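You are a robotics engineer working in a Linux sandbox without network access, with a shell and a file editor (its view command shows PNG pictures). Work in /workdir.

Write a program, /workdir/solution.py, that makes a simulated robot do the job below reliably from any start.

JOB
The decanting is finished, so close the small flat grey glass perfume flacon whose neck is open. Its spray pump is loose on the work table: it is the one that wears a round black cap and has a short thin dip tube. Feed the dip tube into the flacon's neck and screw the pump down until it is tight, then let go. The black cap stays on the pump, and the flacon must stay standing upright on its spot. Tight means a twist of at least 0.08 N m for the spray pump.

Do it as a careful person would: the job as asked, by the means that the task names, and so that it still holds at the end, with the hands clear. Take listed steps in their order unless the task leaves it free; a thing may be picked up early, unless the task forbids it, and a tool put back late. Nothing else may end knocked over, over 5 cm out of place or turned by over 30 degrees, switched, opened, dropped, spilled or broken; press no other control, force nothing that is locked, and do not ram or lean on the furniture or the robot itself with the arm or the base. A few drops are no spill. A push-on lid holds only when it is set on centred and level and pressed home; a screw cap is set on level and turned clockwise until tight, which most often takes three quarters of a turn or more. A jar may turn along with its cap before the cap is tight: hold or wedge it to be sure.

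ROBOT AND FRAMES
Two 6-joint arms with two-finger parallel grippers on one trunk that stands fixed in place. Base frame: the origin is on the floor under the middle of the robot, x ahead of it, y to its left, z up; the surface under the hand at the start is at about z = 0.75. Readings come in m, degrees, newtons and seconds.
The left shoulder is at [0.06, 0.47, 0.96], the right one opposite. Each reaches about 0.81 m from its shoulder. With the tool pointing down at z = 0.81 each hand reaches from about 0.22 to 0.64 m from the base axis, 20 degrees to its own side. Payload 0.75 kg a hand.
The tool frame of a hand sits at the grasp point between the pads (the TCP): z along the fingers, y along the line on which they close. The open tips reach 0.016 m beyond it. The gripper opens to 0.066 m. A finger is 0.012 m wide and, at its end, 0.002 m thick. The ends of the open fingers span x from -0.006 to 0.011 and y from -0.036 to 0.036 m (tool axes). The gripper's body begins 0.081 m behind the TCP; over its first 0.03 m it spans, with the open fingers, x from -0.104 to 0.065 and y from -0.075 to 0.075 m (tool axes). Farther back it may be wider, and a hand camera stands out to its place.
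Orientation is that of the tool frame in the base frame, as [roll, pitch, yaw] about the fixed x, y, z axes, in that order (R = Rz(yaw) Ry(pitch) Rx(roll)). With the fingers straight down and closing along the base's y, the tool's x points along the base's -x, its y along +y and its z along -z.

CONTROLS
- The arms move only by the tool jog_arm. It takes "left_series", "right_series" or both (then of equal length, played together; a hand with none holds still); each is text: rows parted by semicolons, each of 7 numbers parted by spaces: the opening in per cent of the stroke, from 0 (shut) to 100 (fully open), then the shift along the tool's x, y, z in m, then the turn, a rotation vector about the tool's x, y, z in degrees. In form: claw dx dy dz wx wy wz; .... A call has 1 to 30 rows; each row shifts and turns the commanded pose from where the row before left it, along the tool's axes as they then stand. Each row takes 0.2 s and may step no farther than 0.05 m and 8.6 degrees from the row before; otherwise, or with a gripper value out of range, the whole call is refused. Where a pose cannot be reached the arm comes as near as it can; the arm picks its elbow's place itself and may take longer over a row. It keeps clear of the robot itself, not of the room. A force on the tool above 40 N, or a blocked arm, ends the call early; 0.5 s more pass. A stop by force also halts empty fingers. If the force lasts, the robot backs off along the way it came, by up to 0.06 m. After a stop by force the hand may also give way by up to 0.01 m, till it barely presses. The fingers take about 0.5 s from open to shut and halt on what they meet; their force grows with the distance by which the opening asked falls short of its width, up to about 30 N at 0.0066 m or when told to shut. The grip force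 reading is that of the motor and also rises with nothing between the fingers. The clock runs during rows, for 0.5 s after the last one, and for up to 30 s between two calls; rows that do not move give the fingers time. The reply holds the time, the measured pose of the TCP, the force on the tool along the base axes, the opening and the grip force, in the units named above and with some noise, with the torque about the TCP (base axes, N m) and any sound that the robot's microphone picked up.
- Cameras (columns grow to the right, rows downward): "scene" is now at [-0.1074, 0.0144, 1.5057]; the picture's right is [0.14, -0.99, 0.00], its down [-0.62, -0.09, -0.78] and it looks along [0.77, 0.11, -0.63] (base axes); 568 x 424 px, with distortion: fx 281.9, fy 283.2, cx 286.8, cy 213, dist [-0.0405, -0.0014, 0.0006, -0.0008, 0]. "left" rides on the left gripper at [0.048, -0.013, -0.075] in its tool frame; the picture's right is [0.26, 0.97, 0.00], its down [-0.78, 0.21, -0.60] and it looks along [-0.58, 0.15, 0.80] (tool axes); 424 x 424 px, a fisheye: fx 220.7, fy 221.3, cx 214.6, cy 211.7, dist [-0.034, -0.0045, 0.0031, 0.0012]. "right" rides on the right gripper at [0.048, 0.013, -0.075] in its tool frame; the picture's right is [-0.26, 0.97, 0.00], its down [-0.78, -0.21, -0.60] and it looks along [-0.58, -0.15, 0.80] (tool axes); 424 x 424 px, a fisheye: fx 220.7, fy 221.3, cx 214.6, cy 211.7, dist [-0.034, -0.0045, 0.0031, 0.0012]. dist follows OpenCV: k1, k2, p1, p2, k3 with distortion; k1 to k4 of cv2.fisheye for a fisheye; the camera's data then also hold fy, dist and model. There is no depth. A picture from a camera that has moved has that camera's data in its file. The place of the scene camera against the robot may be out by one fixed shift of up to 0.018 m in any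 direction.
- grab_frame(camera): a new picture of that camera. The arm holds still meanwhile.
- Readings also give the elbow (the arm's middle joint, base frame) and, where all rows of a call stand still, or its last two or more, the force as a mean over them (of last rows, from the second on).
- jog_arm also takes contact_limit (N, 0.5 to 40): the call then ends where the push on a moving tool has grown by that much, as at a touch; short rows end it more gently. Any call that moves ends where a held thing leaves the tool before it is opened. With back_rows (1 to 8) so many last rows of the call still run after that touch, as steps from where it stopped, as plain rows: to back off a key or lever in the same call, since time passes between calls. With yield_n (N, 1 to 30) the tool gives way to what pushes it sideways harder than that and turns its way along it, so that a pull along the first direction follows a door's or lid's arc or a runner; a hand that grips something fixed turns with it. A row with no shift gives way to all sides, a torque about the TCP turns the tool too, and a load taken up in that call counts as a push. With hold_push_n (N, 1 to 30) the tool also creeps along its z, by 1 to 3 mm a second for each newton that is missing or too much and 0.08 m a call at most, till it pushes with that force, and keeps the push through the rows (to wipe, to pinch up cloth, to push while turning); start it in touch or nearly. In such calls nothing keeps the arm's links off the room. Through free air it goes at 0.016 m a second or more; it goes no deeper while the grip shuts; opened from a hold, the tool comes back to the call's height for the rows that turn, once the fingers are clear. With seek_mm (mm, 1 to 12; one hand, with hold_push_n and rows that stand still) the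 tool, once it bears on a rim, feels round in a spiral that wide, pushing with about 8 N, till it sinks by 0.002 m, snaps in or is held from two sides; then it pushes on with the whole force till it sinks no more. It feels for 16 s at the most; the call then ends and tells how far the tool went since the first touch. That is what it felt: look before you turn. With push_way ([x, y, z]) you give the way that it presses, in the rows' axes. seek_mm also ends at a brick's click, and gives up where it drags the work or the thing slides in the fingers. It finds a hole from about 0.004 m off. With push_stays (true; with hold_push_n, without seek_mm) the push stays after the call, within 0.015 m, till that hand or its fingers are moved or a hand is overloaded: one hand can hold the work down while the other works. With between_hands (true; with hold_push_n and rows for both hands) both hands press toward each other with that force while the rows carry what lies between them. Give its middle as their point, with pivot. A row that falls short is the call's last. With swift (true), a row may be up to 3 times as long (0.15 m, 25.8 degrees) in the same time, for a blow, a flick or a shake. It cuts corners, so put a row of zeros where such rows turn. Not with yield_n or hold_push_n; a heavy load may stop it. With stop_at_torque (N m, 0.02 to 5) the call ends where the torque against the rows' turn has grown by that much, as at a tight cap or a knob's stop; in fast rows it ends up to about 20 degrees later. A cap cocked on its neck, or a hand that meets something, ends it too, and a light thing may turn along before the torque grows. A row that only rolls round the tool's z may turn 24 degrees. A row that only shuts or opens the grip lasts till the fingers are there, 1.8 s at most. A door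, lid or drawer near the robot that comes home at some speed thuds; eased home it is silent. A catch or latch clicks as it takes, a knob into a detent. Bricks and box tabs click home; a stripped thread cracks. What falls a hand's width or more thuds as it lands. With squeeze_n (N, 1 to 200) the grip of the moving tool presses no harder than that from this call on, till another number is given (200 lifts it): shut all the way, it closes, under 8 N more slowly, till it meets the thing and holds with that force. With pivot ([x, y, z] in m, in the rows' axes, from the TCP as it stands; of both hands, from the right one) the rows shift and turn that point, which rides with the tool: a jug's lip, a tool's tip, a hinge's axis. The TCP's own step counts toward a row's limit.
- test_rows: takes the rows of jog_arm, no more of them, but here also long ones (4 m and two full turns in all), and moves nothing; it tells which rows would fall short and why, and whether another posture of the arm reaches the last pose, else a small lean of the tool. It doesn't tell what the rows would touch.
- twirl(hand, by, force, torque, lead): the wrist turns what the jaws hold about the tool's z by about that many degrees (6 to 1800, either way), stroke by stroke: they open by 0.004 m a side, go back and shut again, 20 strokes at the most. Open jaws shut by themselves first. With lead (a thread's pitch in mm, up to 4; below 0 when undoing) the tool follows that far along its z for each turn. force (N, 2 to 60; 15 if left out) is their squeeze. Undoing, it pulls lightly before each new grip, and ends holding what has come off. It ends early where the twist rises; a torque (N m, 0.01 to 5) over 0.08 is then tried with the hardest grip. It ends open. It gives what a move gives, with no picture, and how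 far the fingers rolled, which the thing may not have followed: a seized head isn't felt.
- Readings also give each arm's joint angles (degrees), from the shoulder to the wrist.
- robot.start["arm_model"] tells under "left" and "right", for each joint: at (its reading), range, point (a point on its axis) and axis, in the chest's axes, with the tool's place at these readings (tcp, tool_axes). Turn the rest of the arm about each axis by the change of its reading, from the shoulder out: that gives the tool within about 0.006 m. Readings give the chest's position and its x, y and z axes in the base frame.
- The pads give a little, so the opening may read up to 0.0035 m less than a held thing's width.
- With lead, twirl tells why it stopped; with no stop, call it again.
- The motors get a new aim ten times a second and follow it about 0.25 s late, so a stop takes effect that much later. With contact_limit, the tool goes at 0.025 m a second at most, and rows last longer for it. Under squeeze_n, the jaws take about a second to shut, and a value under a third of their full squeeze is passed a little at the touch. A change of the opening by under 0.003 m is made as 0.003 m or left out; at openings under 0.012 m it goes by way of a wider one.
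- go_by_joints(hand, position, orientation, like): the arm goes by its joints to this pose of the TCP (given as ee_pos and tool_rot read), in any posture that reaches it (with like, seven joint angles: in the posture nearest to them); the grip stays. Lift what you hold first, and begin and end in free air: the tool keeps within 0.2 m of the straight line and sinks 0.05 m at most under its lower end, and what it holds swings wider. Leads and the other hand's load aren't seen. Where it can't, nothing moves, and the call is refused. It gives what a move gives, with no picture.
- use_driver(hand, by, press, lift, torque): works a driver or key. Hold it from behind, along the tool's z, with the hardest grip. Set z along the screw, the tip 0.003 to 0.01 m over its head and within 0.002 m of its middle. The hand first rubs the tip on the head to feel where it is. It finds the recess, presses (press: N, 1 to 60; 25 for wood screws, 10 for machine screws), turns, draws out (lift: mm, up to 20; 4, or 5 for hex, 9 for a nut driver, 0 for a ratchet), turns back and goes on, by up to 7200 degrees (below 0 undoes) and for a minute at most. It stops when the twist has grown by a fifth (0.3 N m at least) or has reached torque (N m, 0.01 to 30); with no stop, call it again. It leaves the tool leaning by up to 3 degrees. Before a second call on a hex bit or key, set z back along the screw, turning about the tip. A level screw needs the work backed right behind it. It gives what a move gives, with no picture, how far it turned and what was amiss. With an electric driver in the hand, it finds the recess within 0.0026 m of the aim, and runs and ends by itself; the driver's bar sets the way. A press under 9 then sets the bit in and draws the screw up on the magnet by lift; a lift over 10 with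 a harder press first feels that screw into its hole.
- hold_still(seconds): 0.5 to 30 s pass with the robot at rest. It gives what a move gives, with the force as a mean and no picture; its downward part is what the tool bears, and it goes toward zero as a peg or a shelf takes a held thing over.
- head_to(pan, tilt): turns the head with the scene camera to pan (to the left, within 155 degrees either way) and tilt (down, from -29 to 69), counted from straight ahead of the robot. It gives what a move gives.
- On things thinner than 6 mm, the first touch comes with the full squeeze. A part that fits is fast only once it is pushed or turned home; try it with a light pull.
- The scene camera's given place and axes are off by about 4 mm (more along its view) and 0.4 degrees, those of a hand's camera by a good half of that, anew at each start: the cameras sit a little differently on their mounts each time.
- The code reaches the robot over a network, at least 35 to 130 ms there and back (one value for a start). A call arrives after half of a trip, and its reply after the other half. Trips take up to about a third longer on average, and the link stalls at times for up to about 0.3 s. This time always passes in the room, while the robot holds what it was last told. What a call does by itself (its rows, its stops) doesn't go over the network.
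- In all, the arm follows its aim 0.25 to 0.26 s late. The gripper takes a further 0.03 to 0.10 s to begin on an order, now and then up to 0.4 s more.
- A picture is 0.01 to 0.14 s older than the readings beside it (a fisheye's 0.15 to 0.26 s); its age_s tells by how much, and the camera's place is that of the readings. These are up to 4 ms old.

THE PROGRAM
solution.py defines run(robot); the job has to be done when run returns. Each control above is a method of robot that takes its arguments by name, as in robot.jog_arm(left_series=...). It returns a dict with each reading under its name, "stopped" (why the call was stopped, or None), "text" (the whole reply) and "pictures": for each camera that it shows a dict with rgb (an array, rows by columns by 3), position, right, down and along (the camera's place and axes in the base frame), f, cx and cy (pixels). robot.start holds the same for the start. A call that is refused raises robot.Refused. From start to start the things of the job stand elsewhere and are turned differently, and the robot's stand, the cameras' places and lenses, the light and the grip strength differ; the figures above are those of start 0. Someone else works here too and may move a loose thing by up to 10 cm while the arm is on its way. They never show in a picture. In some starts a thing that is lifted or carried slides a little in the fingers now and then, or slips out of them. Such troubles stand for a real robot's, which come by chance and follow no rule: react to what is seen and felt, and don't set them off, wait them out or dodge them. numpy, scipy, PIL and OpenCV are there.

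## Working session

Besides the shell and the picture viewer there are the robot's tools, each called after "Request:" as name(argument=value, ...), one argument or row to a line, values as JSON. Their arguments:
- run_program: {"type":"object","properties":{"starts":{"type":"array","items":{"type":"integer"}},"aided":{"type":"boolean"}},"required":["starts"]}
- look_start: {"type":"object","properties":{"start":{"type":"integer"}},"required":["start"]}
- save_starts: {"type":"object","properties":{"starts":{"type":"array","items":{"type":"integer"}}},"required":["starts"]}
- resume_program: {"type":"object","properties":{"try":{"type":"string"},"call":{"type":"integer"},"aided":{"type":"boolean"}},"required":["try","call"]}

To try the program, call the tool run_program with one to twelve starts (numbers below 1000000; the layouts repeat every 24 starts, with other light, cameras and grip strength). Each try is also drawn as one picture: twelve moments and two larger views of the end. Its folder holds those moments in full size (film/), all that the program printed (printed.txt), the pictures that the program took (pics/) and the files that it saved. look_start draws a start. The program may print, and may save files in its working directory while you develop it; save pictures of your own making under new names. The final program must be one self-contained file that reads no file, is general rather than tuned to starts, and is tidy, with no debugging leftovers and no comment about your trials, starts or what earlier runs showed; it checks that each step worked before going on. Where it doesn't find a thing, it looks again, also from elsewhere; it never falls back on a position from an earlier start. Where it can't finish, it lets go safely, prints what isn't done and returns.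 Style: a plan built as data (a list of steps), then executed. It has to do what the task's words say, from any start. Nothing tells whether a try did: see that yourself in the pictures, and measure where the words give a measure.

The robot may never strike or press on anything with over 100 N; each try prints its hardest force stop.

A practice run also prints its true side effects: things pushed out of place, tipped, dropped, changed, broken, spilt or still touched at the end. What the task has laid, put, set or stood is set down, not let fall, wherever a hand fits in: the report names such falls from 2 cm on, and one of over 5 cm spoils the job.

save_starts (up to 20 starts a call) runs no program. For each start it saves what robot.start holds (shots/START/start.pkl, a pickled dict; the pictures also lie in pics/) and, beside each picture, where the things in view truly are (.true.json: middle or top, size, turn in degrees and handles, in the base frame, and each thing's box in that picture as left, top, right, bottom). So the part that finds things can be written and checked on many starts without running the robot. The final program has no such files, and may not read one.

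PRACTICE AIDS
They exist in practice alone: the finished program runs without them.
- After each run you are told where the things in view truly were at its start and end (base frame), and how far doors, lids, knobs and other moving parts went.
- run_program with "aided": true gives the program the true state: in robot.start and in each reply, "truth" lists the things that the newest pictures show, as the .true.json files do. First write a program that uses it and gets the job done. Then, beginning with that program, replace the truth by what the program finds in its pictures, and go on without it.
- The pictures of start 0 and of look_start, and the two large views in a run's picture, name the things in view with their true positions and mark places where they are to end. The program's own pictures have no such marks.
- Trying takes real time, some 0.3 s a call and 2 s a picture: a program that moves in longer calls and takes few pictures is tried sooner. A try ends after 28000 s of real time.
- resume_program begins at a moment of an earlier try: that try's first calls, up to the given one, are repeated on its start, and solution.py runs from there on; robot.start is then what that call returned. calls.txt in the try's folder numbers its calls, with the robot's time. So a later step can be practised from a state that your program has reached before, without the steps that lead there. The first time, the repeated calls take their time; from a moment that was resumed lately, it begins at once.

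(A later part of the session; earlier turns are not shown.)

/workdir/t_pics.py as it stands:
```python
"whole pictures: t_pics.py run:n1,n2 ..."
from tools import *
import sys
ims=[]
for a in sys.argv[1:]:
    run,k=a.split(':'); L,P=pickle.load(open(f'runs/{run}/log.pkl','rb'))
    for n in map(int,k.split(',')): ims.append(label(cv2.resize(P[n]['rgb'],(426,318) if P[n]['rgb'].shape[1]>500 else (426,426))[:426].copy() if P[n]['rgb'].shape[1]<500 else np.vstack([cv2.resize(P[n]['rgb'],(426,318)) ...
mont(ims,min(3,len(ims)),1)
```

Request:
run_program(
  starts=[44,51,35,56,57,58,59,60],
  aided=true,
)

```text
start 44: the program ran to its end; ended at 388 s after 289 calls; force stops 0; side effects: none; picture: runs/058_start44/film.png
truly, at the start (base frame, m): small perfume flacon middle [0.494, -0.136, 0.776], turned -18.0 degrees; toner cap middle [0.601, -0.314, 0.918], turned 178.0 degrees; toner bottle middle [0.601, -0.314, 0.835], turned 178.0 degrees; round flacon cap middle [0.474, -0.03, 0.76], turned -114.0 degrees; flacon cap middle [0.579, -0.229, 0.764], turned 93.0 degrees; sample cap middle [0.633, -0.289, 0.815], turned 90.0 degrees; flacon cap middle [0.583, -0.121, 0.764], turned 84.0 degrees; test tube middle [0.598, 0.042, 0.832], turned 90.0 degrees; test tube middle [0.596, 0.017, 0.832], turned 90.0 degrees; test tube middle [0.6, 0.067, 0.832], turned 90.0 degrees; test tube middle [0.602, 0.092, 0.832], turned 90.0 degrees; test tube middle [0.603, 0.117, 0.832], turned 90.0 degrees; wide sample cap middle [0.658, -0.31, 0.813], turned 90.0 degrees; green perfume flacon middle [0.631, -0.226, 0.764], turned 93.0 degrees; dropper cap middle [0.647, -0.05, 0.806], turned 125.0 degrees; black perfume flacon middle [0.636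, -0.127, 0.764], turned 84.0 degrees
truly, at the end (base frame, m): small perfume flacon middle [0.498, -0.134, 0.776], turned -43.0 degrees; large storage basket middle [0.476, 0.432, 0.83], turned 89.0 degrees; sample cap middle [0.515, 0.475, 0.818], turned 90.0 degrees; toner cap middle [0.601, -0.314, 0.918], turned 178.0 degrees; lettered box lid middle [0.472, -0.554, 0.778], turned 91.0 degrees; flat gift box middle [0.472, -0.554, 0.77], turned 91.0 degrees; toner bottle middle [0.601, -0.314, 0.835], turned 178.0 degrees; round flacon cap middle [0.498, -0.134, 0.809], turned -12.0 degrees; slim glass vial middle [0.631, 0.315, 0.819], turned 88.0 degrees; slim glass vial middle [0.63, 0.296, 0.819], turned 88.0 degrees; sample cap middle [0.633, -0.289, 0.815], turned 90.0 degrees; flacon cap middle [0.579, -0.229, 0.764], turned 93.0 degrees; sample cap middle [0.642, -0.311, 0.814], turned 90.0 degrees; wide sample cap middle [0.658, -0.31, 0.813], turned 90.0 degrees; white-capped sample tube middle [0.633, -0.289, 0.781], turned 90.0 degrees; yellow-capped sample tube middle [0.642, -0.311, 0.781], turned 90.0 degrees
truly, parts that move: silver button slides from 0 (shut) to 3 (open) mm: -0 at the start, -0 to -0 on the way, -0 at the end
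done: the pump is tight on the flacon

start 51: the program ran to its end; ended at 427 s after 313 calls; force stops 0; side effects: none; picture: runs/058_start51/film.png
truly, at the start (base frame, m): small perfume flacon middle [0.439, 0.066, 0.776], turned -93.0 degrees; toner cap middle [0.601, -0.214, 0.918], turned 178.0 degrees; round flacon cap middle [0.481, 0.058, 0.76], turned -164.0 degrees; flacon cap middle [0.583, -0.021, 0.764], turned 84.0 degrees; flacon cap middle [0.579, -0.129, 0.764], turned 93.0 degrees; toner bottle middle [0.601, -0.214, 0.835], turned 178.0 degrees; test tube middle [0.596, 0.117, 0.832], turned 90.0 degrees; test tube middle [0.603, 0.217, 0.832], turned 90.0 degrees; sample cap middle [0.633, -0.189, 0.815], turned 90.0 degrees; test tube middle [0.602, 0.192, 0.832], turned 90.0 degrees; test tube middle [0.6, 0.167, 0.832], turned 90.0 degrees; dropper cap middle [0.646, 0.05, 0.806], turned 125.0 degrees; test tube middle [0.598, 0.142, 0.832], turned 90.0 degrees; green perfume flacon middle [0.631, -0.126, 0.764], turned 93.0 degrees; black perfume flacon middle [0.636, -0.027, 0.764], turned 84.0 degrees; white-capped sample tube middle [0.633, -0.189, 0.781], turned 90.0 degrees
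truly, at the end (base frame, m): small perfume flacon middle [0.44, 0.069, 0.776], turned 169.0 degrees; lettered box lid middle [0.472, -0.454, 0.778], turned 91.0 degrees; large storage basket middle [0.476, 0.532, 0.83], turned 89.0 degrees; flat gift box middle [0.472, -0.454, 0.77], turned 91.0 degrees; white wiping cloth middle [0.475, 0.47, 0.754], its own corners [[0.538, 0.414, 0.754], [0.52, 0.542, 0.754], [0.411, 0.527, 0.754], [0.429, 0.398, 0.755]], 100% lying open; toner cap middle [0.601, -0.214, 0.918], turned 178.0 degrees; round flacon cap middle [0.44, 0.069, 0.809], turned 46.0 degrees; test tube middle [0.603, 0.217, 0.832], turned 90.0 degrees; test tube middle [0.602, 0.192, 0.832], turned 90.0 degrees; toner bottle middle [0.601, -0.214, 0.835], turned 178.0 degrees; slim glass vial middle [0.63, 0.396, 0.819], turned 88.0 degrees; slim glass vial middle [0.631, 0.415, 0.819], turned 88.0 degrees; slim glass vial middle [0.633, 0.433, 0.819], turned 88.0 degrees; test tube middle [0.6, 0.167, 0.832], turned 90.0 degrees; slim glass vial middle [0.635, 0.452, 0.819], turned 88.0 degrees; square sample cap middle [0.631, 0.19, 0.842], turned 86.0 degrees
done: the pump is tight on the flacon

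start 35: the program ran to its end; ended at 408 s after 302 calls; force stops 0; side effects: none; picture: runs/058_start35/film.png
truly, at the start (base frame, m): small perfume flacon middle [0.309, -0.068, 0.776], turned -147.0 degrees; toner cap middle [0.601, -0.314, 0.918], turned 178.0 degrees; toner bottle middle [0.601, -0.314, 0.835], turned 178.0 degrees; flacon cap middle [0.579, -0.229, 0.764], turned 93.0 degrees; green perfume flacon middle [0.631, -0.226, 0.764], turned 93.0 degrees; flacon cap middle [0.583, -0.121, 0.764], turned 84.0 degrees; lettered box lid middle [0.472, -0.554, 0.778], turned 91.0 degrees; test tube middle [0.603, 0.117, 0.832], turned 90.0 degrees; test tube middle [0.602, 0.092, 0.832], turned 90.0 degrees; test tube middle [0.6, 0.067, 0.832], turned 90.0 degrees; black perfume flacon middle [0.636, -0.127, 0.764], turned 84.0 degrees; test tube middle [0.598, 0.042, 0.832], turned 90.0 degrees; flat gift box middle [0.472, -0.554, 0.77], turned 91.0 degrees; round flacon cap middle [0.474, -0.03, 0.76], turned -114.0 degrees; test tube middle [0.596, 0.017, 0.832], turned 90.0 degrees; dropper cap middle [0.646, -0.051, 0.806], turned 125.0 degrees
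truly, at the end (base frame, m): small perfume flacon middle [0.309, -0.076, 0.776], turned 174.0 degrees; large storage basket middle [0.476, 0.432, 0.83], turned 89.0 degrees; toner cap middle [0.601, -0.314, 0.918], turned 178.0 degrees; round flacon cap middle [0.309, -0.076, 0.809], turned -120.0 degrees; lettered box lid middle [0.472, -0.554, 0.778], turned 91.0 degrees; toner bottle middle [0.601, -0.314, 0.835], turned 178.0 degrees; flat gift box middle [0.472, -0.554, 0.77], turned 91.0 degrees; slim glass vial middle [0.631, 0.314, 0.819], turned 88.0 degrees; slim glass vial middle [0.63, 0.296, 0.819], turned 88.0 degrees; sample cap middle [0.633, -0.289, 0.815], turned 90.0 degrees; flacon cap middle [0.579, -0.229, 0.764], turned 93.0 degrees; sample cap middle [0.642, -0.311, 0.814], turned 90.0 degrees; yellow-capped sample tube middle [0.642, -0.311, 0.781], turned 90.0 degrees
done: the pump is tight on the flacon

start 56: the program ran to its end; ended at 384 s after 271 calls; force stops 0; side effects: none; picture: runs/058_start56/film.png
truly, at the start (base frame, m): small perfume flacon middle [0.387, -0.036, 0.776], turned -102.0 degrees; toner cap middle [0.601, -0.264, 0.918], turned 178.0 degrees; round flacon cap middle [0.474, 0.02, 0.76], turned -114.0 degrees; toner bottle middle [0.601, -0.264, 0.835], turned 178.0 degrees; flacon cap middle [0.579, -0.179, 0.764], turned 93.0 degrees; flacon cap middle [0.583, -0.071, 0.764], turned 84.0 degrees; sample cap middle [0.633, -0.239, 0.815], turned 90.0 degrees; test tube middle [0.596, 0.067, 0.832], turned 90.0 degrees; test tube middle [0.598, 0.092, 0.832], turned 90.0 degrees; test tube middle [0.6, 0.117, 0.832], turned 90.0 degrees; test tube middle [0.602, 0.142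, 0.832], turned 90.0 degrees; sample cap middle [0.642, -0.261, 0.814], turned 90.0 degrees; test tube middle [0.603, 0.167, 0.832], turned 90.0 degrees; white-capped sample tube middle [0.633, -0.239, 0.781], turned 90.0 degrees; wide sample cap middle [0.658, -0.26, 0.813], turned 90.0 degrees; dropper cap middle [0.646, -0.001, 0.806], turned 125.0 degrees
truly, at the end (base frame, m): small perfume flacon middle [0.391, -0.035, 0.776], turned -145.0 degrees; large storage basket middle [0.476, 0.482, 0.83], turned 89.0 degrees; lettered box lid middle [0.472, -0.504, 0.778], turned 91.0 degrees; toner cap middle [0.601, -0.264, 0.918], turned 178.0 degrees; flat gift box middle [0.472, -0.504, 0.77], turned 91.0 degrees; toner bottle middle [0.601, -0.264, 0.835], turned 178.0 degrees; round flacon cap middle [0.391, -0.035, 0.809], turned -39.0 degrees; slim glass vial middle [0.631, 0.364, 0.819], turned 88.0 degrees; slim glass vial middle [0.63, 0.346, 0.819], turned 88.0 degrees; test tube middle [0.603, 0.167, 0.832], turned 90.0 degrees; flacon cap middle [0.579, -0.179, 0.764], turned 93.0 degrees; test tube middle [0.602, 0.142, 0.832], turned 90.0 degrees; square sample cap middle [0.632, 0.165, 0.838], turned 98.0 degrees
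done: the pump is tight on the flacon

start 57: the program ran to its end; ended at 393 s after 277 calls; force stops 0; side effects: none; picture: runs/058_start57/film.png
truly, at the start (base frame, m): small perfume flacon middle [0.336, -0.07, 0.776], turned -104.0 degrees; toner cap middle [0.601, -0.264, 0.918], turned 178.0 degrees; toner bottle middle [0.601, -0.264, 0.835], turned 178.0 degrees; test tube middle [0.602, 0.142, 0.832], turned 90.0 degrees; test tube middle [0.6, 0.117, 0.832], turned 90.0 degrees; test tube middle [0.603, 0.167, 0.832], turned 90.0 degrees; test tube middle [0.598, 0.092, 0.832], turned 90.0 degrees; spray pump middle [0.451, 0.03, 0.76], turned -114.0 degrees; test tube middle [0.596, 0.067, 0.832], turned 90.0 degrees; round flacon cap middle [0.474, 0.02, 0.76], turned -114.0 degrees; sample cap middle [0.633, -0.239, 0.815], turned 90.0 degrees; flacon cap middle [0.579, -0.179, 0.764], turned 93.0 degrees; test tube rack middle [0.613, 0.104, 0.786], turned 86.0 degrees; white-capped sample tube middle [0.633, -0.239, 0.781], turned 90.0 degrees; lettered box lid middle [0.472, -0.504, 0.778], turned 91.0 degrees; green perfume flacon middle [0.631, -0.176, 0.764], turned 93.0 degrees
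truly, at the end (base frame, m): small perfume flacon middle [0.336, -0.072, 0.776], turned -129.0 degrees; large storage basket middle [0.476, 0.482, 0.83], turned 89.0 degrees; lettered box lid middle [0.472, -0.504, 0.778], turned 91.0 degrees; white wiping cloth middle [0.475, 0.42, 0.754], its own corners [[0.538, 0.363, 0.754], [0.521, 0.492, 0.754], [0.412, 0.477, 0.754], [0.43, 0.348, 0.755]], 100% lying open; toner cap middle [0.601, -0.264, 0.918], turned 178.0 degrees; flat gift box middle [0.472, -0.504, 0.77], turned 91.0 degrees; round flacon cap middle [0.336, -0.072, 0.809], turned 114.0 degrees; toner bottle middle [0.601, -0.264, 0.835], turned 178.0 degrees; slim glass vial middle [0.631, 0.364, 0.819], turned 88.0 degrees; slim glass vial middle [0.63, 0.346, 0.819], turned 88.0 degrees; slim glass vial middle [0.633, 0.383, 0.819], turned 88.0 degrees; slim glass vial middle [0.636, 0.458, 0.819], turned 88.0 degrees; sample cap middle [0.633, -0.239, 0.815], turned 90.0 degrees; test tube middle [0.603, 0.167, 0.832], turned 90.0 degrees; slim glass vial middle [0.639, 0.477, 0.819], turned 88.0 degrees; flacon cap middle [0.579, -0.179, 0.764], turned 93.0 degrees
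done: the pump is tight on the flacon

start 58: the program ran to its end; ended at 414 s after 303 calls; force stops 0; side effects: none; picture: runs/058_start58/film.png
truly, at the start (base frame, m): small perfume flacon middle [0.441, -0.063, 0.776], turned -121.0 degrees; toner cap middle [0.601, -0.264, 0.918], turned 178.0 degrees; round flacon cap middle [0.474, 0.02, 0.76], turned -114.0 degrees; toner bottle middle [0.601, -0.264, 0.835], turned 178.0 degrees; flacon cap middle [0.579, -0.179, 0.764], turned 93.0 degrees; test tube middle [0.598, 0.092, 0.832], turned 90.0 degrees; test tube middle [0.596, 0.067, 0.832], turned 90.0 degrees; test tube middle [0.6, 0.117, 0.832], turned 90.0 degrees; test tube middle [0.602, 0.142, 0.832], turned 90.0 degrees; sample cap middle [0.633, -0.239, 0.815], turned 90.0 degrees; flacon cap middle [0.583, -0.071, 0.764], turned 84.0 degrees; test tube middle [0.603, 0.167, 0.832], turned 90.0 degrees; white-capped sample tube middle [0.633, -0.239, 0.781], turned 90.0 degrees; green perfume flacon middle [0.631, -0.176, 0.764], turned 93.0 degrees; dropper cap middle [0.647, 0.0, 0.806], turned 125.0 degrees; test tube rack middle [0.613, 0.104, 0.786], turned 86.0 degrees
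truly, at the end (base frame, m): small perfume flacon middle [0.44, -0.061, 0.776], turned 133.0 degrees; large storage basket middle [0.476, 0.482, 0.83], turned 89.0 degrees; lettered box lid middle [0.472, -0.504, 0.778], turned 91.0 degrees; toner cap middle [0.601, -0.264, 0.918], turned 178.0 degrees; flat gift box middle [0.472, -0.504, 0.77], turned 91.0 degrees; toner bottle middle [0.601, -0.264, 0.835], turned 178.0 degrees; round flacon cap middle [0.44, -0.061, 0.809], turned -74.0 degrees; slim glass vial middle [0.631, 0.365, 0.819], turned 88.0 degrees; slim glass vial middle [0.63, 0.346, 0.819], turned 88.0 degrees; slim glass vial middle [0.633, 0.383, 0.819], turned 88.0 degrees; slim glass vial middle [0.635, 0.402, 0.819], turned 88.0 degrees; test tube middle [0.603, 0.167, 0.832], turned 90.0 degrees; flacon cap middle [0.579, -0.179, 0.764], turned 93.0 degrees; test tube middle [0.602, 0.142, 0.832], turned 90.0 degrees; white-capped sample tube middle [0.633, -0.239, 0.781], turned 90.0 degrees; yellow-capped sample tube middle [0.642, -0.261, 0.781], turned 90.0 degrees
done: the pump is tight on the flacon

start 59: the program ran to its end; ended at 458 s after 349 calls; force stops 0; side effects: none; picture: runs/058_start59/film.png
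truly, at the start (base frame, m): small perfume flacon middle [0.309, -0.068, 0.776], turned -147.0 degrees; toner cap middle [0.601, -0.314, 0.918], turned 178.0 degrees; round flacon cap middle [0.474, -0.03, 0.76], turned -114.0 degrees; test tube middle [0.602, 0.092, 0.832], turned 90.0 degrees; test tube middle [0.603, 0.117, 0.832], turned 90.0 degrees; test tube middle [0.6, 0.067, 0.832], turned 90.0 degrees; test tube middle [0.598, 0.042, 0.832], turned 90.0 degrees; test tube middle [0.596, 0.017, 0.832], turned 90.0 degrees; toner bottle middle [0.601, -0.314, 0.835], turned 178.0 degrees; flacon cap middle [0.579, -0.229, 0.764], turned 93.0 degrees; test tube rack middle [0.613, 0.054, 0.786], turned 86.0 degrees; sample cap middle [0.633, -0.289, 0.815], turned 90.0 degrees; flacon cap middle [0.583, -0.121, 0.764], turned 84.0 degrees; white wiping cloth middle [0.475, 0.37, 0.754], its own corners [[0.538, 0.313, 0.754], [0.521, 0.442, 0.754], [0.412, 0.427, 0.754], [0.43, 0.298, 0.755]], 100% lying open; large storage basket middle [0.476, 0.432, 0.83], turned 89.0 degrees; green perfume flacon middle [0.631, -0.226, 0.764], turned 93.0 degrees
truly, at the end (base frame, m): small perfume flacon middle [0.309, -0.071, 0.776], turned 171.0 degrees; large storage basket middle [0.476, 0.432, 0.83], turned 89.0 degrees; sample cap middle [0.515, 0.475, 0.818], turned 90.0 degrees; white wiping cloth middle [0.475, 0.37, 0.754], its own corners [[0.538, 0.313, 0.754], [0.521, 0.442, 0.754], [0.412, 0.427, 0.754], [0.43, 0.298, 0.755]], 100% lying open; toner cap middle [0.601, -0.314, 0.918], turned 178.0 degrees; yellow-capped sample tube middle [0.515, 0.475, 0.785], turned 90.0 degrees; round flacon cap middle [0.309, -0.071, 0.809], turned -135.0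 degrees; lettered box lid middle [0.472, -0.554, 0.778], turned 91.0 degrees; toner bottle middle [0.601, -0.314, 0.835], turned 178.0 degrees; flat gift box middle [0.472, -0.554, 0.77], turned 91.0 degrees; slim glass vial middle [0.631, 0.314, 0.819], turned 88.0 degrees; sample cap middle [0.633, -0.289, 0.815], turned 90.0 degrees; slim glass vial middle [0.63, 0.296, 0.819], turned 88.0 degrees; flacon cap middle [0.579, -0.229, 0.764], turned 93.0 degrees; slim glass vial middle [0.636, 0.408, 0.819], turned 88.0 degrees; sample cap middle [0.642, -0.311, 0.814], turned 90.0 degrees
done: the pump is tight on the flacon

start 60: the program ran to its end; ended at 428 s after 333 calls; force stops 0; side effects: none; picture: runs/058_start60/film.png
truly, at the start (base frame, m): small perfume flacon middle [0.431, -0.113, 0.776], turned -173.0 degrees; toner cap middle [0.601, -0.264, 0.918], turned 178.0 degrees; round flacon cap middle [0.474, 0.02, 0.76], turned -114.0 degrees; toner bottle middle [0.601, -0.264, 0.835], turned 178.0 degrees; test tube middle [0.596, 0.067, 0.832], turned 90.0 degrees; test tube middle [0.598, 0.092, 0.832], turned 90.0 degrees; test tube middle [0.6, 0.117, 0.832], turned 90.0 degrees; test tube middle [0.602, 0.142, 0.832], turned 90.0 degrees; test tube middle [0.603, 0.167, 0.832], turned 90.0 degrees; flacon cap middle [0.579, -0.179, 0.764], turned 93.0 degrees; sample cap middle [0.633, -0.239, 0.815], turned 90.0 degrees; flacon cap middle [0.583, -0.071, 0.764], turned 84.0 degrees; test tube rack middle [0.613, 0.104, 0.786], turned 86.0 degrees
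truly, at the end (base frame, m): small perfume flacon middle [0.424, -0.107, 0.776], turned 132.0 degrees; large storage basket middle [0.476, 0.482, 0.83], turned 89.0 degrees; lettered box lid middle [0.472, -0.504, 0.778], turned 91.0 degrees; toner cap middle [0.601, -0.264, 0.918], turned 178.0 degrees; flat gift box middle [0.472, -0.504, 0.77], turned 91.0 degrees; round flacon cap middle [0.424, -0.107, 0.809], turned -70.0 degrees; toner bottle middle [0.601, -0.264, 0.835], turned 178.0 degrees; slim glass vial middle [0.63, 0.346, 0.819], turned 88.0 degrees; slim glass vial middle [0.631, 0.364, 0.819], turned 88.0 degrees; test tube middle [0.603, 0.167, 0.832], turned 90.0 degrees; flacon cap middle [0.579, -0.179, 0.764], turned 93.0 degrees; test tube middle [0.602, 0.142, 0.832], turned 90.0 degrees; square sample cap middle [0.632, 0.165, 0.838], turned 98.0 degrees
truly, parts that move: silver button slides from 0 (shut) to 3 (open) mm: -0 at the start, -0 to -0 on the way, -0 at the end
done: the pump is tight on the flacon
```

```bash
cd /workdir && export OMP_NUM_THREADS=1 && python t_s.py 058
```

```text
058_start35 ['[-2.9  1.4 -0.6]', '[ 1.4 -0.4 -5.6]'] call 298 t 399.7 
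   TEST lifted [-0.7 0.1 11.8] LATCHED 0.821 0.788 
   TEST probe True true top is over estimate by 3.2 lean 2
   right lean 3 grip 25
   cap 151 fl   5 tot 146 z810 mv [ 3 -2] T [ 0 -1] Fz [ 13   1] dz -1
   cap 150 fl   1 tot 295 z809 mv [ 2 -5] T [ 9 -6] Fz [ 13   0] dz -3
   cap 133 fl  12 tot 416 z809 mv [-3  3] T [ 3  3] Fz [ 12   0] dz -4
   cap 140 fl   3 tot 553 z809 mv [ 1 -1] T [ 13   0] Fz [ 10   3] dz -1
   cap  39 fl  14 tot 578 z809 mv [ 1  0] T [  0 -11] Fz [ 13  11] dz -3
058_start44 ['[-1.  -1.7  0.1]', '[ 0.7 -1.9 -3. ]'] call 285 t 379.0 
   TEST lifted [-1.9 -1.7 8.3] LATCHED 0.817 0.784 
   TEST probe True true top is over estimate by 4.2 lean 6
   right lean 7 grip 34
   cap 153 fl   1 tot 152 z810 mv [ 0 -2] T [-3  1] Fz [ 12  16] dz -2
   cap 152 fl   0 tot 304 z809 mv [ 2  3] T [ 0  4] Fz [ 13  11] dz -2
   cap 151 fl   4 tot 451 z809 mv [ 1 -1] T [ 1  0] Fz [ 10  15] dz -1
   cap 132 fl   4 tot 579 z809 mv [-1  0] T [ 1  3] Fz [  9  16] dz -0
   cap  47 fl  20 tot 606 z809 mv [-2 -2] T [ 2  1] Fz [ 15   7] dz -1
058_start51 ['[ 2.1 -0.1 -6.5]', '[ 0.6  0.4 -0.9]'] call 309 t 418.6 
   setback: the pump is no longer under the hand 
   setback: the pump is no longer under the hand 
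   TEST lifted [-1.1 0.1 7.4] LATCHED 0.816 0.784 
   TEST probe True true top is over estimate by 5.4 lean 2
   left lean 3 grip 21
   cap 152 fl   4 tot 148 z810 mv [ 1  2] T [ 3  2] Fz [ 13   6] dz -0
   cap 149 fl   0 tot 297 z809 mv [-1  1] T [ 6 -6] Fz [ 10   4] dz 0
   cap 149 fl  26 tot 420 z809 mv [-2 -4] T [-1 -8] Fz [ 14   4] dz 0
   cap 149 fl  31 tot 538 z809 mv [ 3  6] T [ 5 -4] Fz [ 12   6] dz 1
   cap  44 fl  10 tot 572 z809 mv [ 0 -3] T [ 2 -3] Fz [ 12   2] dz -0
   cap  46 fl  28 tot 590 z809 mv [-1 -2] T [ 5 -1] Fz [ 14   5] dz -1
058_start56 ['[ 2.8  1.7 -3.3]', '[-3.9  0.4  1.8]'] call 267 t 375.4 
   TEST lifted [-0.8 -1.8 7.3] LATCHED 0.816 0.784 
   TEST probe True true top is over estimate by 3.9 lean 1
   right lean 1 grip 33
   cap 151 fl   1 tot 150 z810 mv [-1  0] T [ 1  4] Fz [ 11   8] dz -1
   cap 150 fl   0 tot 300 z809 mv [ 1 -2] T [-5 -2] Fz [ 12   6] dz -1
   cap 140 fl   3 tot 437 z809 mv [-2 -1] T [ -8 -11] Fz [ 12   6] dz -2
   cap 129 fl   8 tot 558 z809 mv [-2 -1] T [-10  -4] Fz [  8  14] dz -1
   cap  56 fl  32 tot 582 z809 mv [-2  0] T [ 0 -3] Fz [ 8  8] dz 0
058_start57 ['[ 1.9 -0.6 -0.1]', '[ 0.2  0.7 -0.9]'] call 273 t 384.7 
   TEST lifted [-0.3 -1.2 10.9] LATCHED 0.82 0.787 
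   TEST probe True true top is over estimate by 3.7 lean 3
   right lean 4 grip 29
   cap 151 fl   3 tot 148 z810 mv [-1 -1] T [ 2 -3] Fz [ 14   0] dz -1
   cap 150 fl   0 tot 298 z809 mv [-1 -1] T [11 -6] Fz [ 14   8] dz -1
   cap 150 fl   2 tot 446 z809 mv [-1 -1] T [  1 -10] Fz [ 16  10] dz -0
   cap 132 fl   1 tot 577 z809 mv [ 0  0] T [ 8  3] Fz [ 13  12] dz -0
   cap  45 fl  16 tot 606 z809 mv [ 1 -1] T [ 2  0] Fz [ 11  12] dz -1
058_start58 ['[-0.7  2.9 -1.7]', '[ 0.2  0.1 -1.7]'] call 299 t 405.2 
   TEST lifted [-0.9 -0.3 6.6] LATCHED 0.816 0.784 
   TEST probe True true top is over estimate by 5.5 lean 2
   right lean 1 grip 26
   cap 147 fl   2 tot 145 z810 mv [-1 -3] T [-1 -4] Fz [ 9  5] dz -1
   cap 149 fl   2 tot 292 z809 mv [-1 -2] T [ 0 -2] Fz [ 14   5] dz 0
   cap 147 fl  25 tot 414 z809 mv [-5  1] T [-1 -6] Fz [ 10   8] dz 1
   cap 148 fl  25 tot 537 z809 mv [ 8  5] T [ 3 -7] Fz [ 13   7] dz 0
   cap  32 fl   8 tot 561 z809 mv [-1 -1] T [-2 -2] Fz [ 8  1] dz 0
   cap  56 fl  42 tot 575 z809 mv [ 1 -1] T [ 1 -3] Fz [ 14   3] dz 0
058_start59 ['[ 2.6 -0.3 -2.6]', '[-1.2 -1.  -0.1]'] call 345 t 449.5 
   TEST lifted [-0.5 -0.9 11.2] LATCHED 0.821 0.788 
   TEST probe True true top is over estimate by 4.0 lean 3
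   right lean 3 grip 33
   cap 149 fl   4 tot 145 z810 mv [ 2 -3] T [12 -3] Fz [ 15   1] dz -1
   cap 150 fl   0 tot 295 z809 mv [ 1 -1] T [ 8  4] Fz [ 17  11] dz -1
   cap 149 fl   2 tot 442 z809 mv [ 0 -2] T [ 11   2] Fz [ 11   6] dz -0
   cap 127 fl   4 tot 565 z809 mv [-3  8] T [ 12   2] Fz [ 14  16] dz -0
   cap  55 fl  30 tot 590 z809 mv [ 0  0] T [ 7 -2] Fz [ 15  13] dz 0
058_start60 ['[3.  0.9 1.5]', '[-1.   1.6  0.1]'] call 329 t 420.5 
   TEST lifted [-1.4 -0.6 8.9] LATCHED 0.809 0.777 
   TEST probe True true top is over estimate by 3.8 lean 3
   right lean 3 grip 33
   cap 154 fl   0 tot 154 z810 mv [-1 -2] T [-2  4] Fz [ 15   1] dz -1
   cap 153 fl   2 tot 305 z809 mv [ 1  2] T [ 1  4] Fz [ 16   1] dz -1
   cap 149 fl  15 tot 439 z809 mv [-5 -4] T [ 1 -9] Fz [ 14   0] dz -1
   cap 143 fl  14 tot 568 z809 mv [ 0  4] T [ 1 -3] Fz [ 13   2] dz -0
   cap  56 fl  23 tot 601 z809 mv [ 1  4] T [-3 -1] Fz [ 11  12] dz 0
```

```bash
cd /workdir && export OMP_NUM_THREADS=1 && grep -n -B12 "^setback" runs/058_start51/debug.txt | cut -c1-170; grep -B8 -A6 "TEST lifted" runs/058_start60/debug.txt | cut -c1-170
```

```text
22-      search pump 0.98/0.05 [478.4  59.6 761. ] az 109
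23-      pump 0.97 moved [ 0.5 -0.2  4. ] err [-2.1  1.5  5. ] ax [-0.31  0.95  0.  ] 
24-      search flacon 0.46/0.08 [432.1  68.5 802. ] az 88
25-    plan_carry [(7.2, 'left', [-20, 0, 24]), (14.1, 'right', [40, 180, -16])]
26-  [10 t=22] left C[481  58 760] y-164 t90 F[439  66 776] y-93 t0 P[474  82 760] y-164 t90
27-      search pump 0.98/0.13 [477.5  59.1 761. ] az 107
28-      pump 0.98 moved [1.  0.1 3. ] err [-2.5  1.2  4. ] ax [-0.29  0.96  0.  ] 
29-      search flacon 0.46/0.13 [431.9  68.3 802. ] az 88
30-    plan_carry [(7.4, 'left', [-20, 0, 24]), (14.8, 'right', [40, 180, -16])]
31-    move left to [481.6  67.4 835.2] miss [ 0.3 -0.3  0.1] F [-25.  16.   2.] call 12
32-  [13 t=25] left C[481  58 760] y-164 t90 F[439  66 776] y-93 t0
33-      pump 0.53 moved [4.7 0.9 7.7] err [1.1 2.  8.7] ax [-0.34  0.94  0.  ] 
34:setback: the pump is no longer under the hand
--
54-      search pump 0.99/0.12 [478.8  59.7 761. ] az 109
55-      pump 0.99 moved [2.  0.2 6.2] err [-0.3  1.9  7.2] ax [-0.33  0.94  0.  ] 
56-      search flacon 0.47/0.09 [432.3  68.5 802. ] az 88
57-    plan_carry [(6.9, 'left', [-20, 0, 24]), (11.9, 'right', [40, 180, -16])]
58-  [25 t=50] left C[481  58 760] y-164 t90 F[439  66 776] y-93 t0 P[474  82 760] y-164 t90
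59-      search pump 1.01/0.07 [477.7  58.8 761. ] az 108
60-      pump 1.01 moved [1.1 0.1 3.3] err [-2.1  0.9  4.3] ax [-0.31  0.95  0.  ] 
61-      search flacon 0.46/0.09 [431.5  67.6 802. ] az 88
62-    plan_carry [(7.0, 'left', [-20, 0, 24]), (12.9, 'right', [40, 180, -16])]
63-    move left to [481.6  67.1 835.2] miss [-0.4 -1.   0.7] F [-21.  13.   2.] call 28
64-  [29 t=55] left C[481  58 760] y-164 t90 F[439  66 776] y-93 t0
65-      pump 0.38 moved [3.9 1.  7.2] err [0.6 1.7 8.2] ax [-0.34  0.94  0.  ] 
66:setback: the pump is no longer under the hand
lift test
== call 287 t 375.5
    move right to [424.5 -97.2 817.6] miss [-0.3  0.3 -0. ] F [-0.  1.  4.] call 289
    relax [424.2 -96.9 817.6] [-0.  1.  4.] -> [423.8 -98.1 816.9] [ 9. 11.  0.] strain [-0.5  0.   0.2 -0.1  0.   0.2] call 290
    shut ('right', 0.0205, 33.3, array([ 0.4239, -0.0983,  0.8168]), array([7.1, 8.7, 0.4]))
  [292 t=380] right C[ 425 -109  809] y-70 t0 F[ 425 -109  776] y132 t0
    move right to [423.9 -98.3 828.8] miss [-1.4 -0.6 -3.1] F [ -0.  -0. -10.] call 293
  [294 t=382] right C[ 423 -109  809] y-70 t3 F[ 422 -110  777] y132 t3
TEST lifted [-1.4 -0.6  8.9] LATCHED 0.809 0.777
    move right to [423.9 -98.3 816.8] miss [0.3 1.6 8.3] F [-13. -13.  10.] call 295
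    relax [424.2 -96.7 825.1] [-13. -13.  10.] -> [424.2 -96.8 825.3] [-6. -5. -2.] strain [-0.6  0.  -0.5  0.1 -1.  -0.1] call 296
    move right to [424.3 -97.  831.3] miss [-1.7 -1.3 -4.6] F [-2. -1. -9.] call 298
probe test
== call 298 t 386.2
    move right to [423.6 -96.3 848.6] miss [-0.3  0.6 -0.6] F [ 0. -2. -9.] call 300
```

```bash
cd /workdir && export OMP_NUM_THREADS=1 && sed -n '67,100p' runs/058_start51/debug.txt | grep -E "plan_|\[[0-9]+ t|pump [01]" | cut -c1-120; python t_pics.py 058_start51:10,13,29
```

```text
  [34 t=64] scene F[439  66 776] y-93 t0
  [37 t=69] left C[481  58 760] y-164 t90 F[439  66 776] y-93 t0 P[474  82 760] y-164 t90
      search pump 0.49/0.41 [480.9  43.7 761. ] az 179
      search pump 1.04/0.37 [470.   68.3 761. ] az 108
    plan_feed_grip [(inf, 'left', [35, 180]), (inf, 'right', [35, 180])]
    plan_carry [(11.4, 'left', [-15, 0, 24]), (42.0, 'right', [40, 0, -16])]
  [39 t=77] left C[481  58 760] y-164 t90 F[439  66 776] y-93 t0 P[474  82 760] y-164 t90
      search pump 0.98/0.06 [478.4  59.7 761. ] az 109
      pump 0.98 moved [1.9 0.2 5.9] err [-0.7  1.8  6.9] ax [-0.33  0.94  0.  ] 
    plan_carry [(6.6, 'left', [-15, 0, 16]), (11.3, 'right', [40, 180, -16])]
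  [41 t=81] left C[481  58 760] y-164 t90 F[439  66 776] y-93 t0 P[474  82 760] y-164 t90
      search pump 1.01/1.01 [478.1  60.3 761. ] az 109
      pump 1.01 moved [ 1.  -0.1  2.8] err [-1.9  2.2  3.8] ax [-0.32  0.95  0.  ] 
    plan_carry [(7.3, 'left', [-20, 0, 24]), (13.9, 'right', [40, 180, -16])]
  [45 t=85] left C[481  58 760] y-164 t90 F[439  66 776] y-93 t0 P[474  82 760] y-164 t90
      pump 1.15 moved [ 2.1 -0.2  4.4] err [-0.6  2.2  5.4] ax [-0.33  0.94  0.  ] 
  [47 t=86] left C[481  58 760] y-164 t90 F[439  66 776] y-93 t0 P[474  82 760] y-164 t90
      pump 1.21 moved [3.5 0.4 4.3] err [1.6 2.8 5.3] ax [-0.33  0.94  0.  ] 
```

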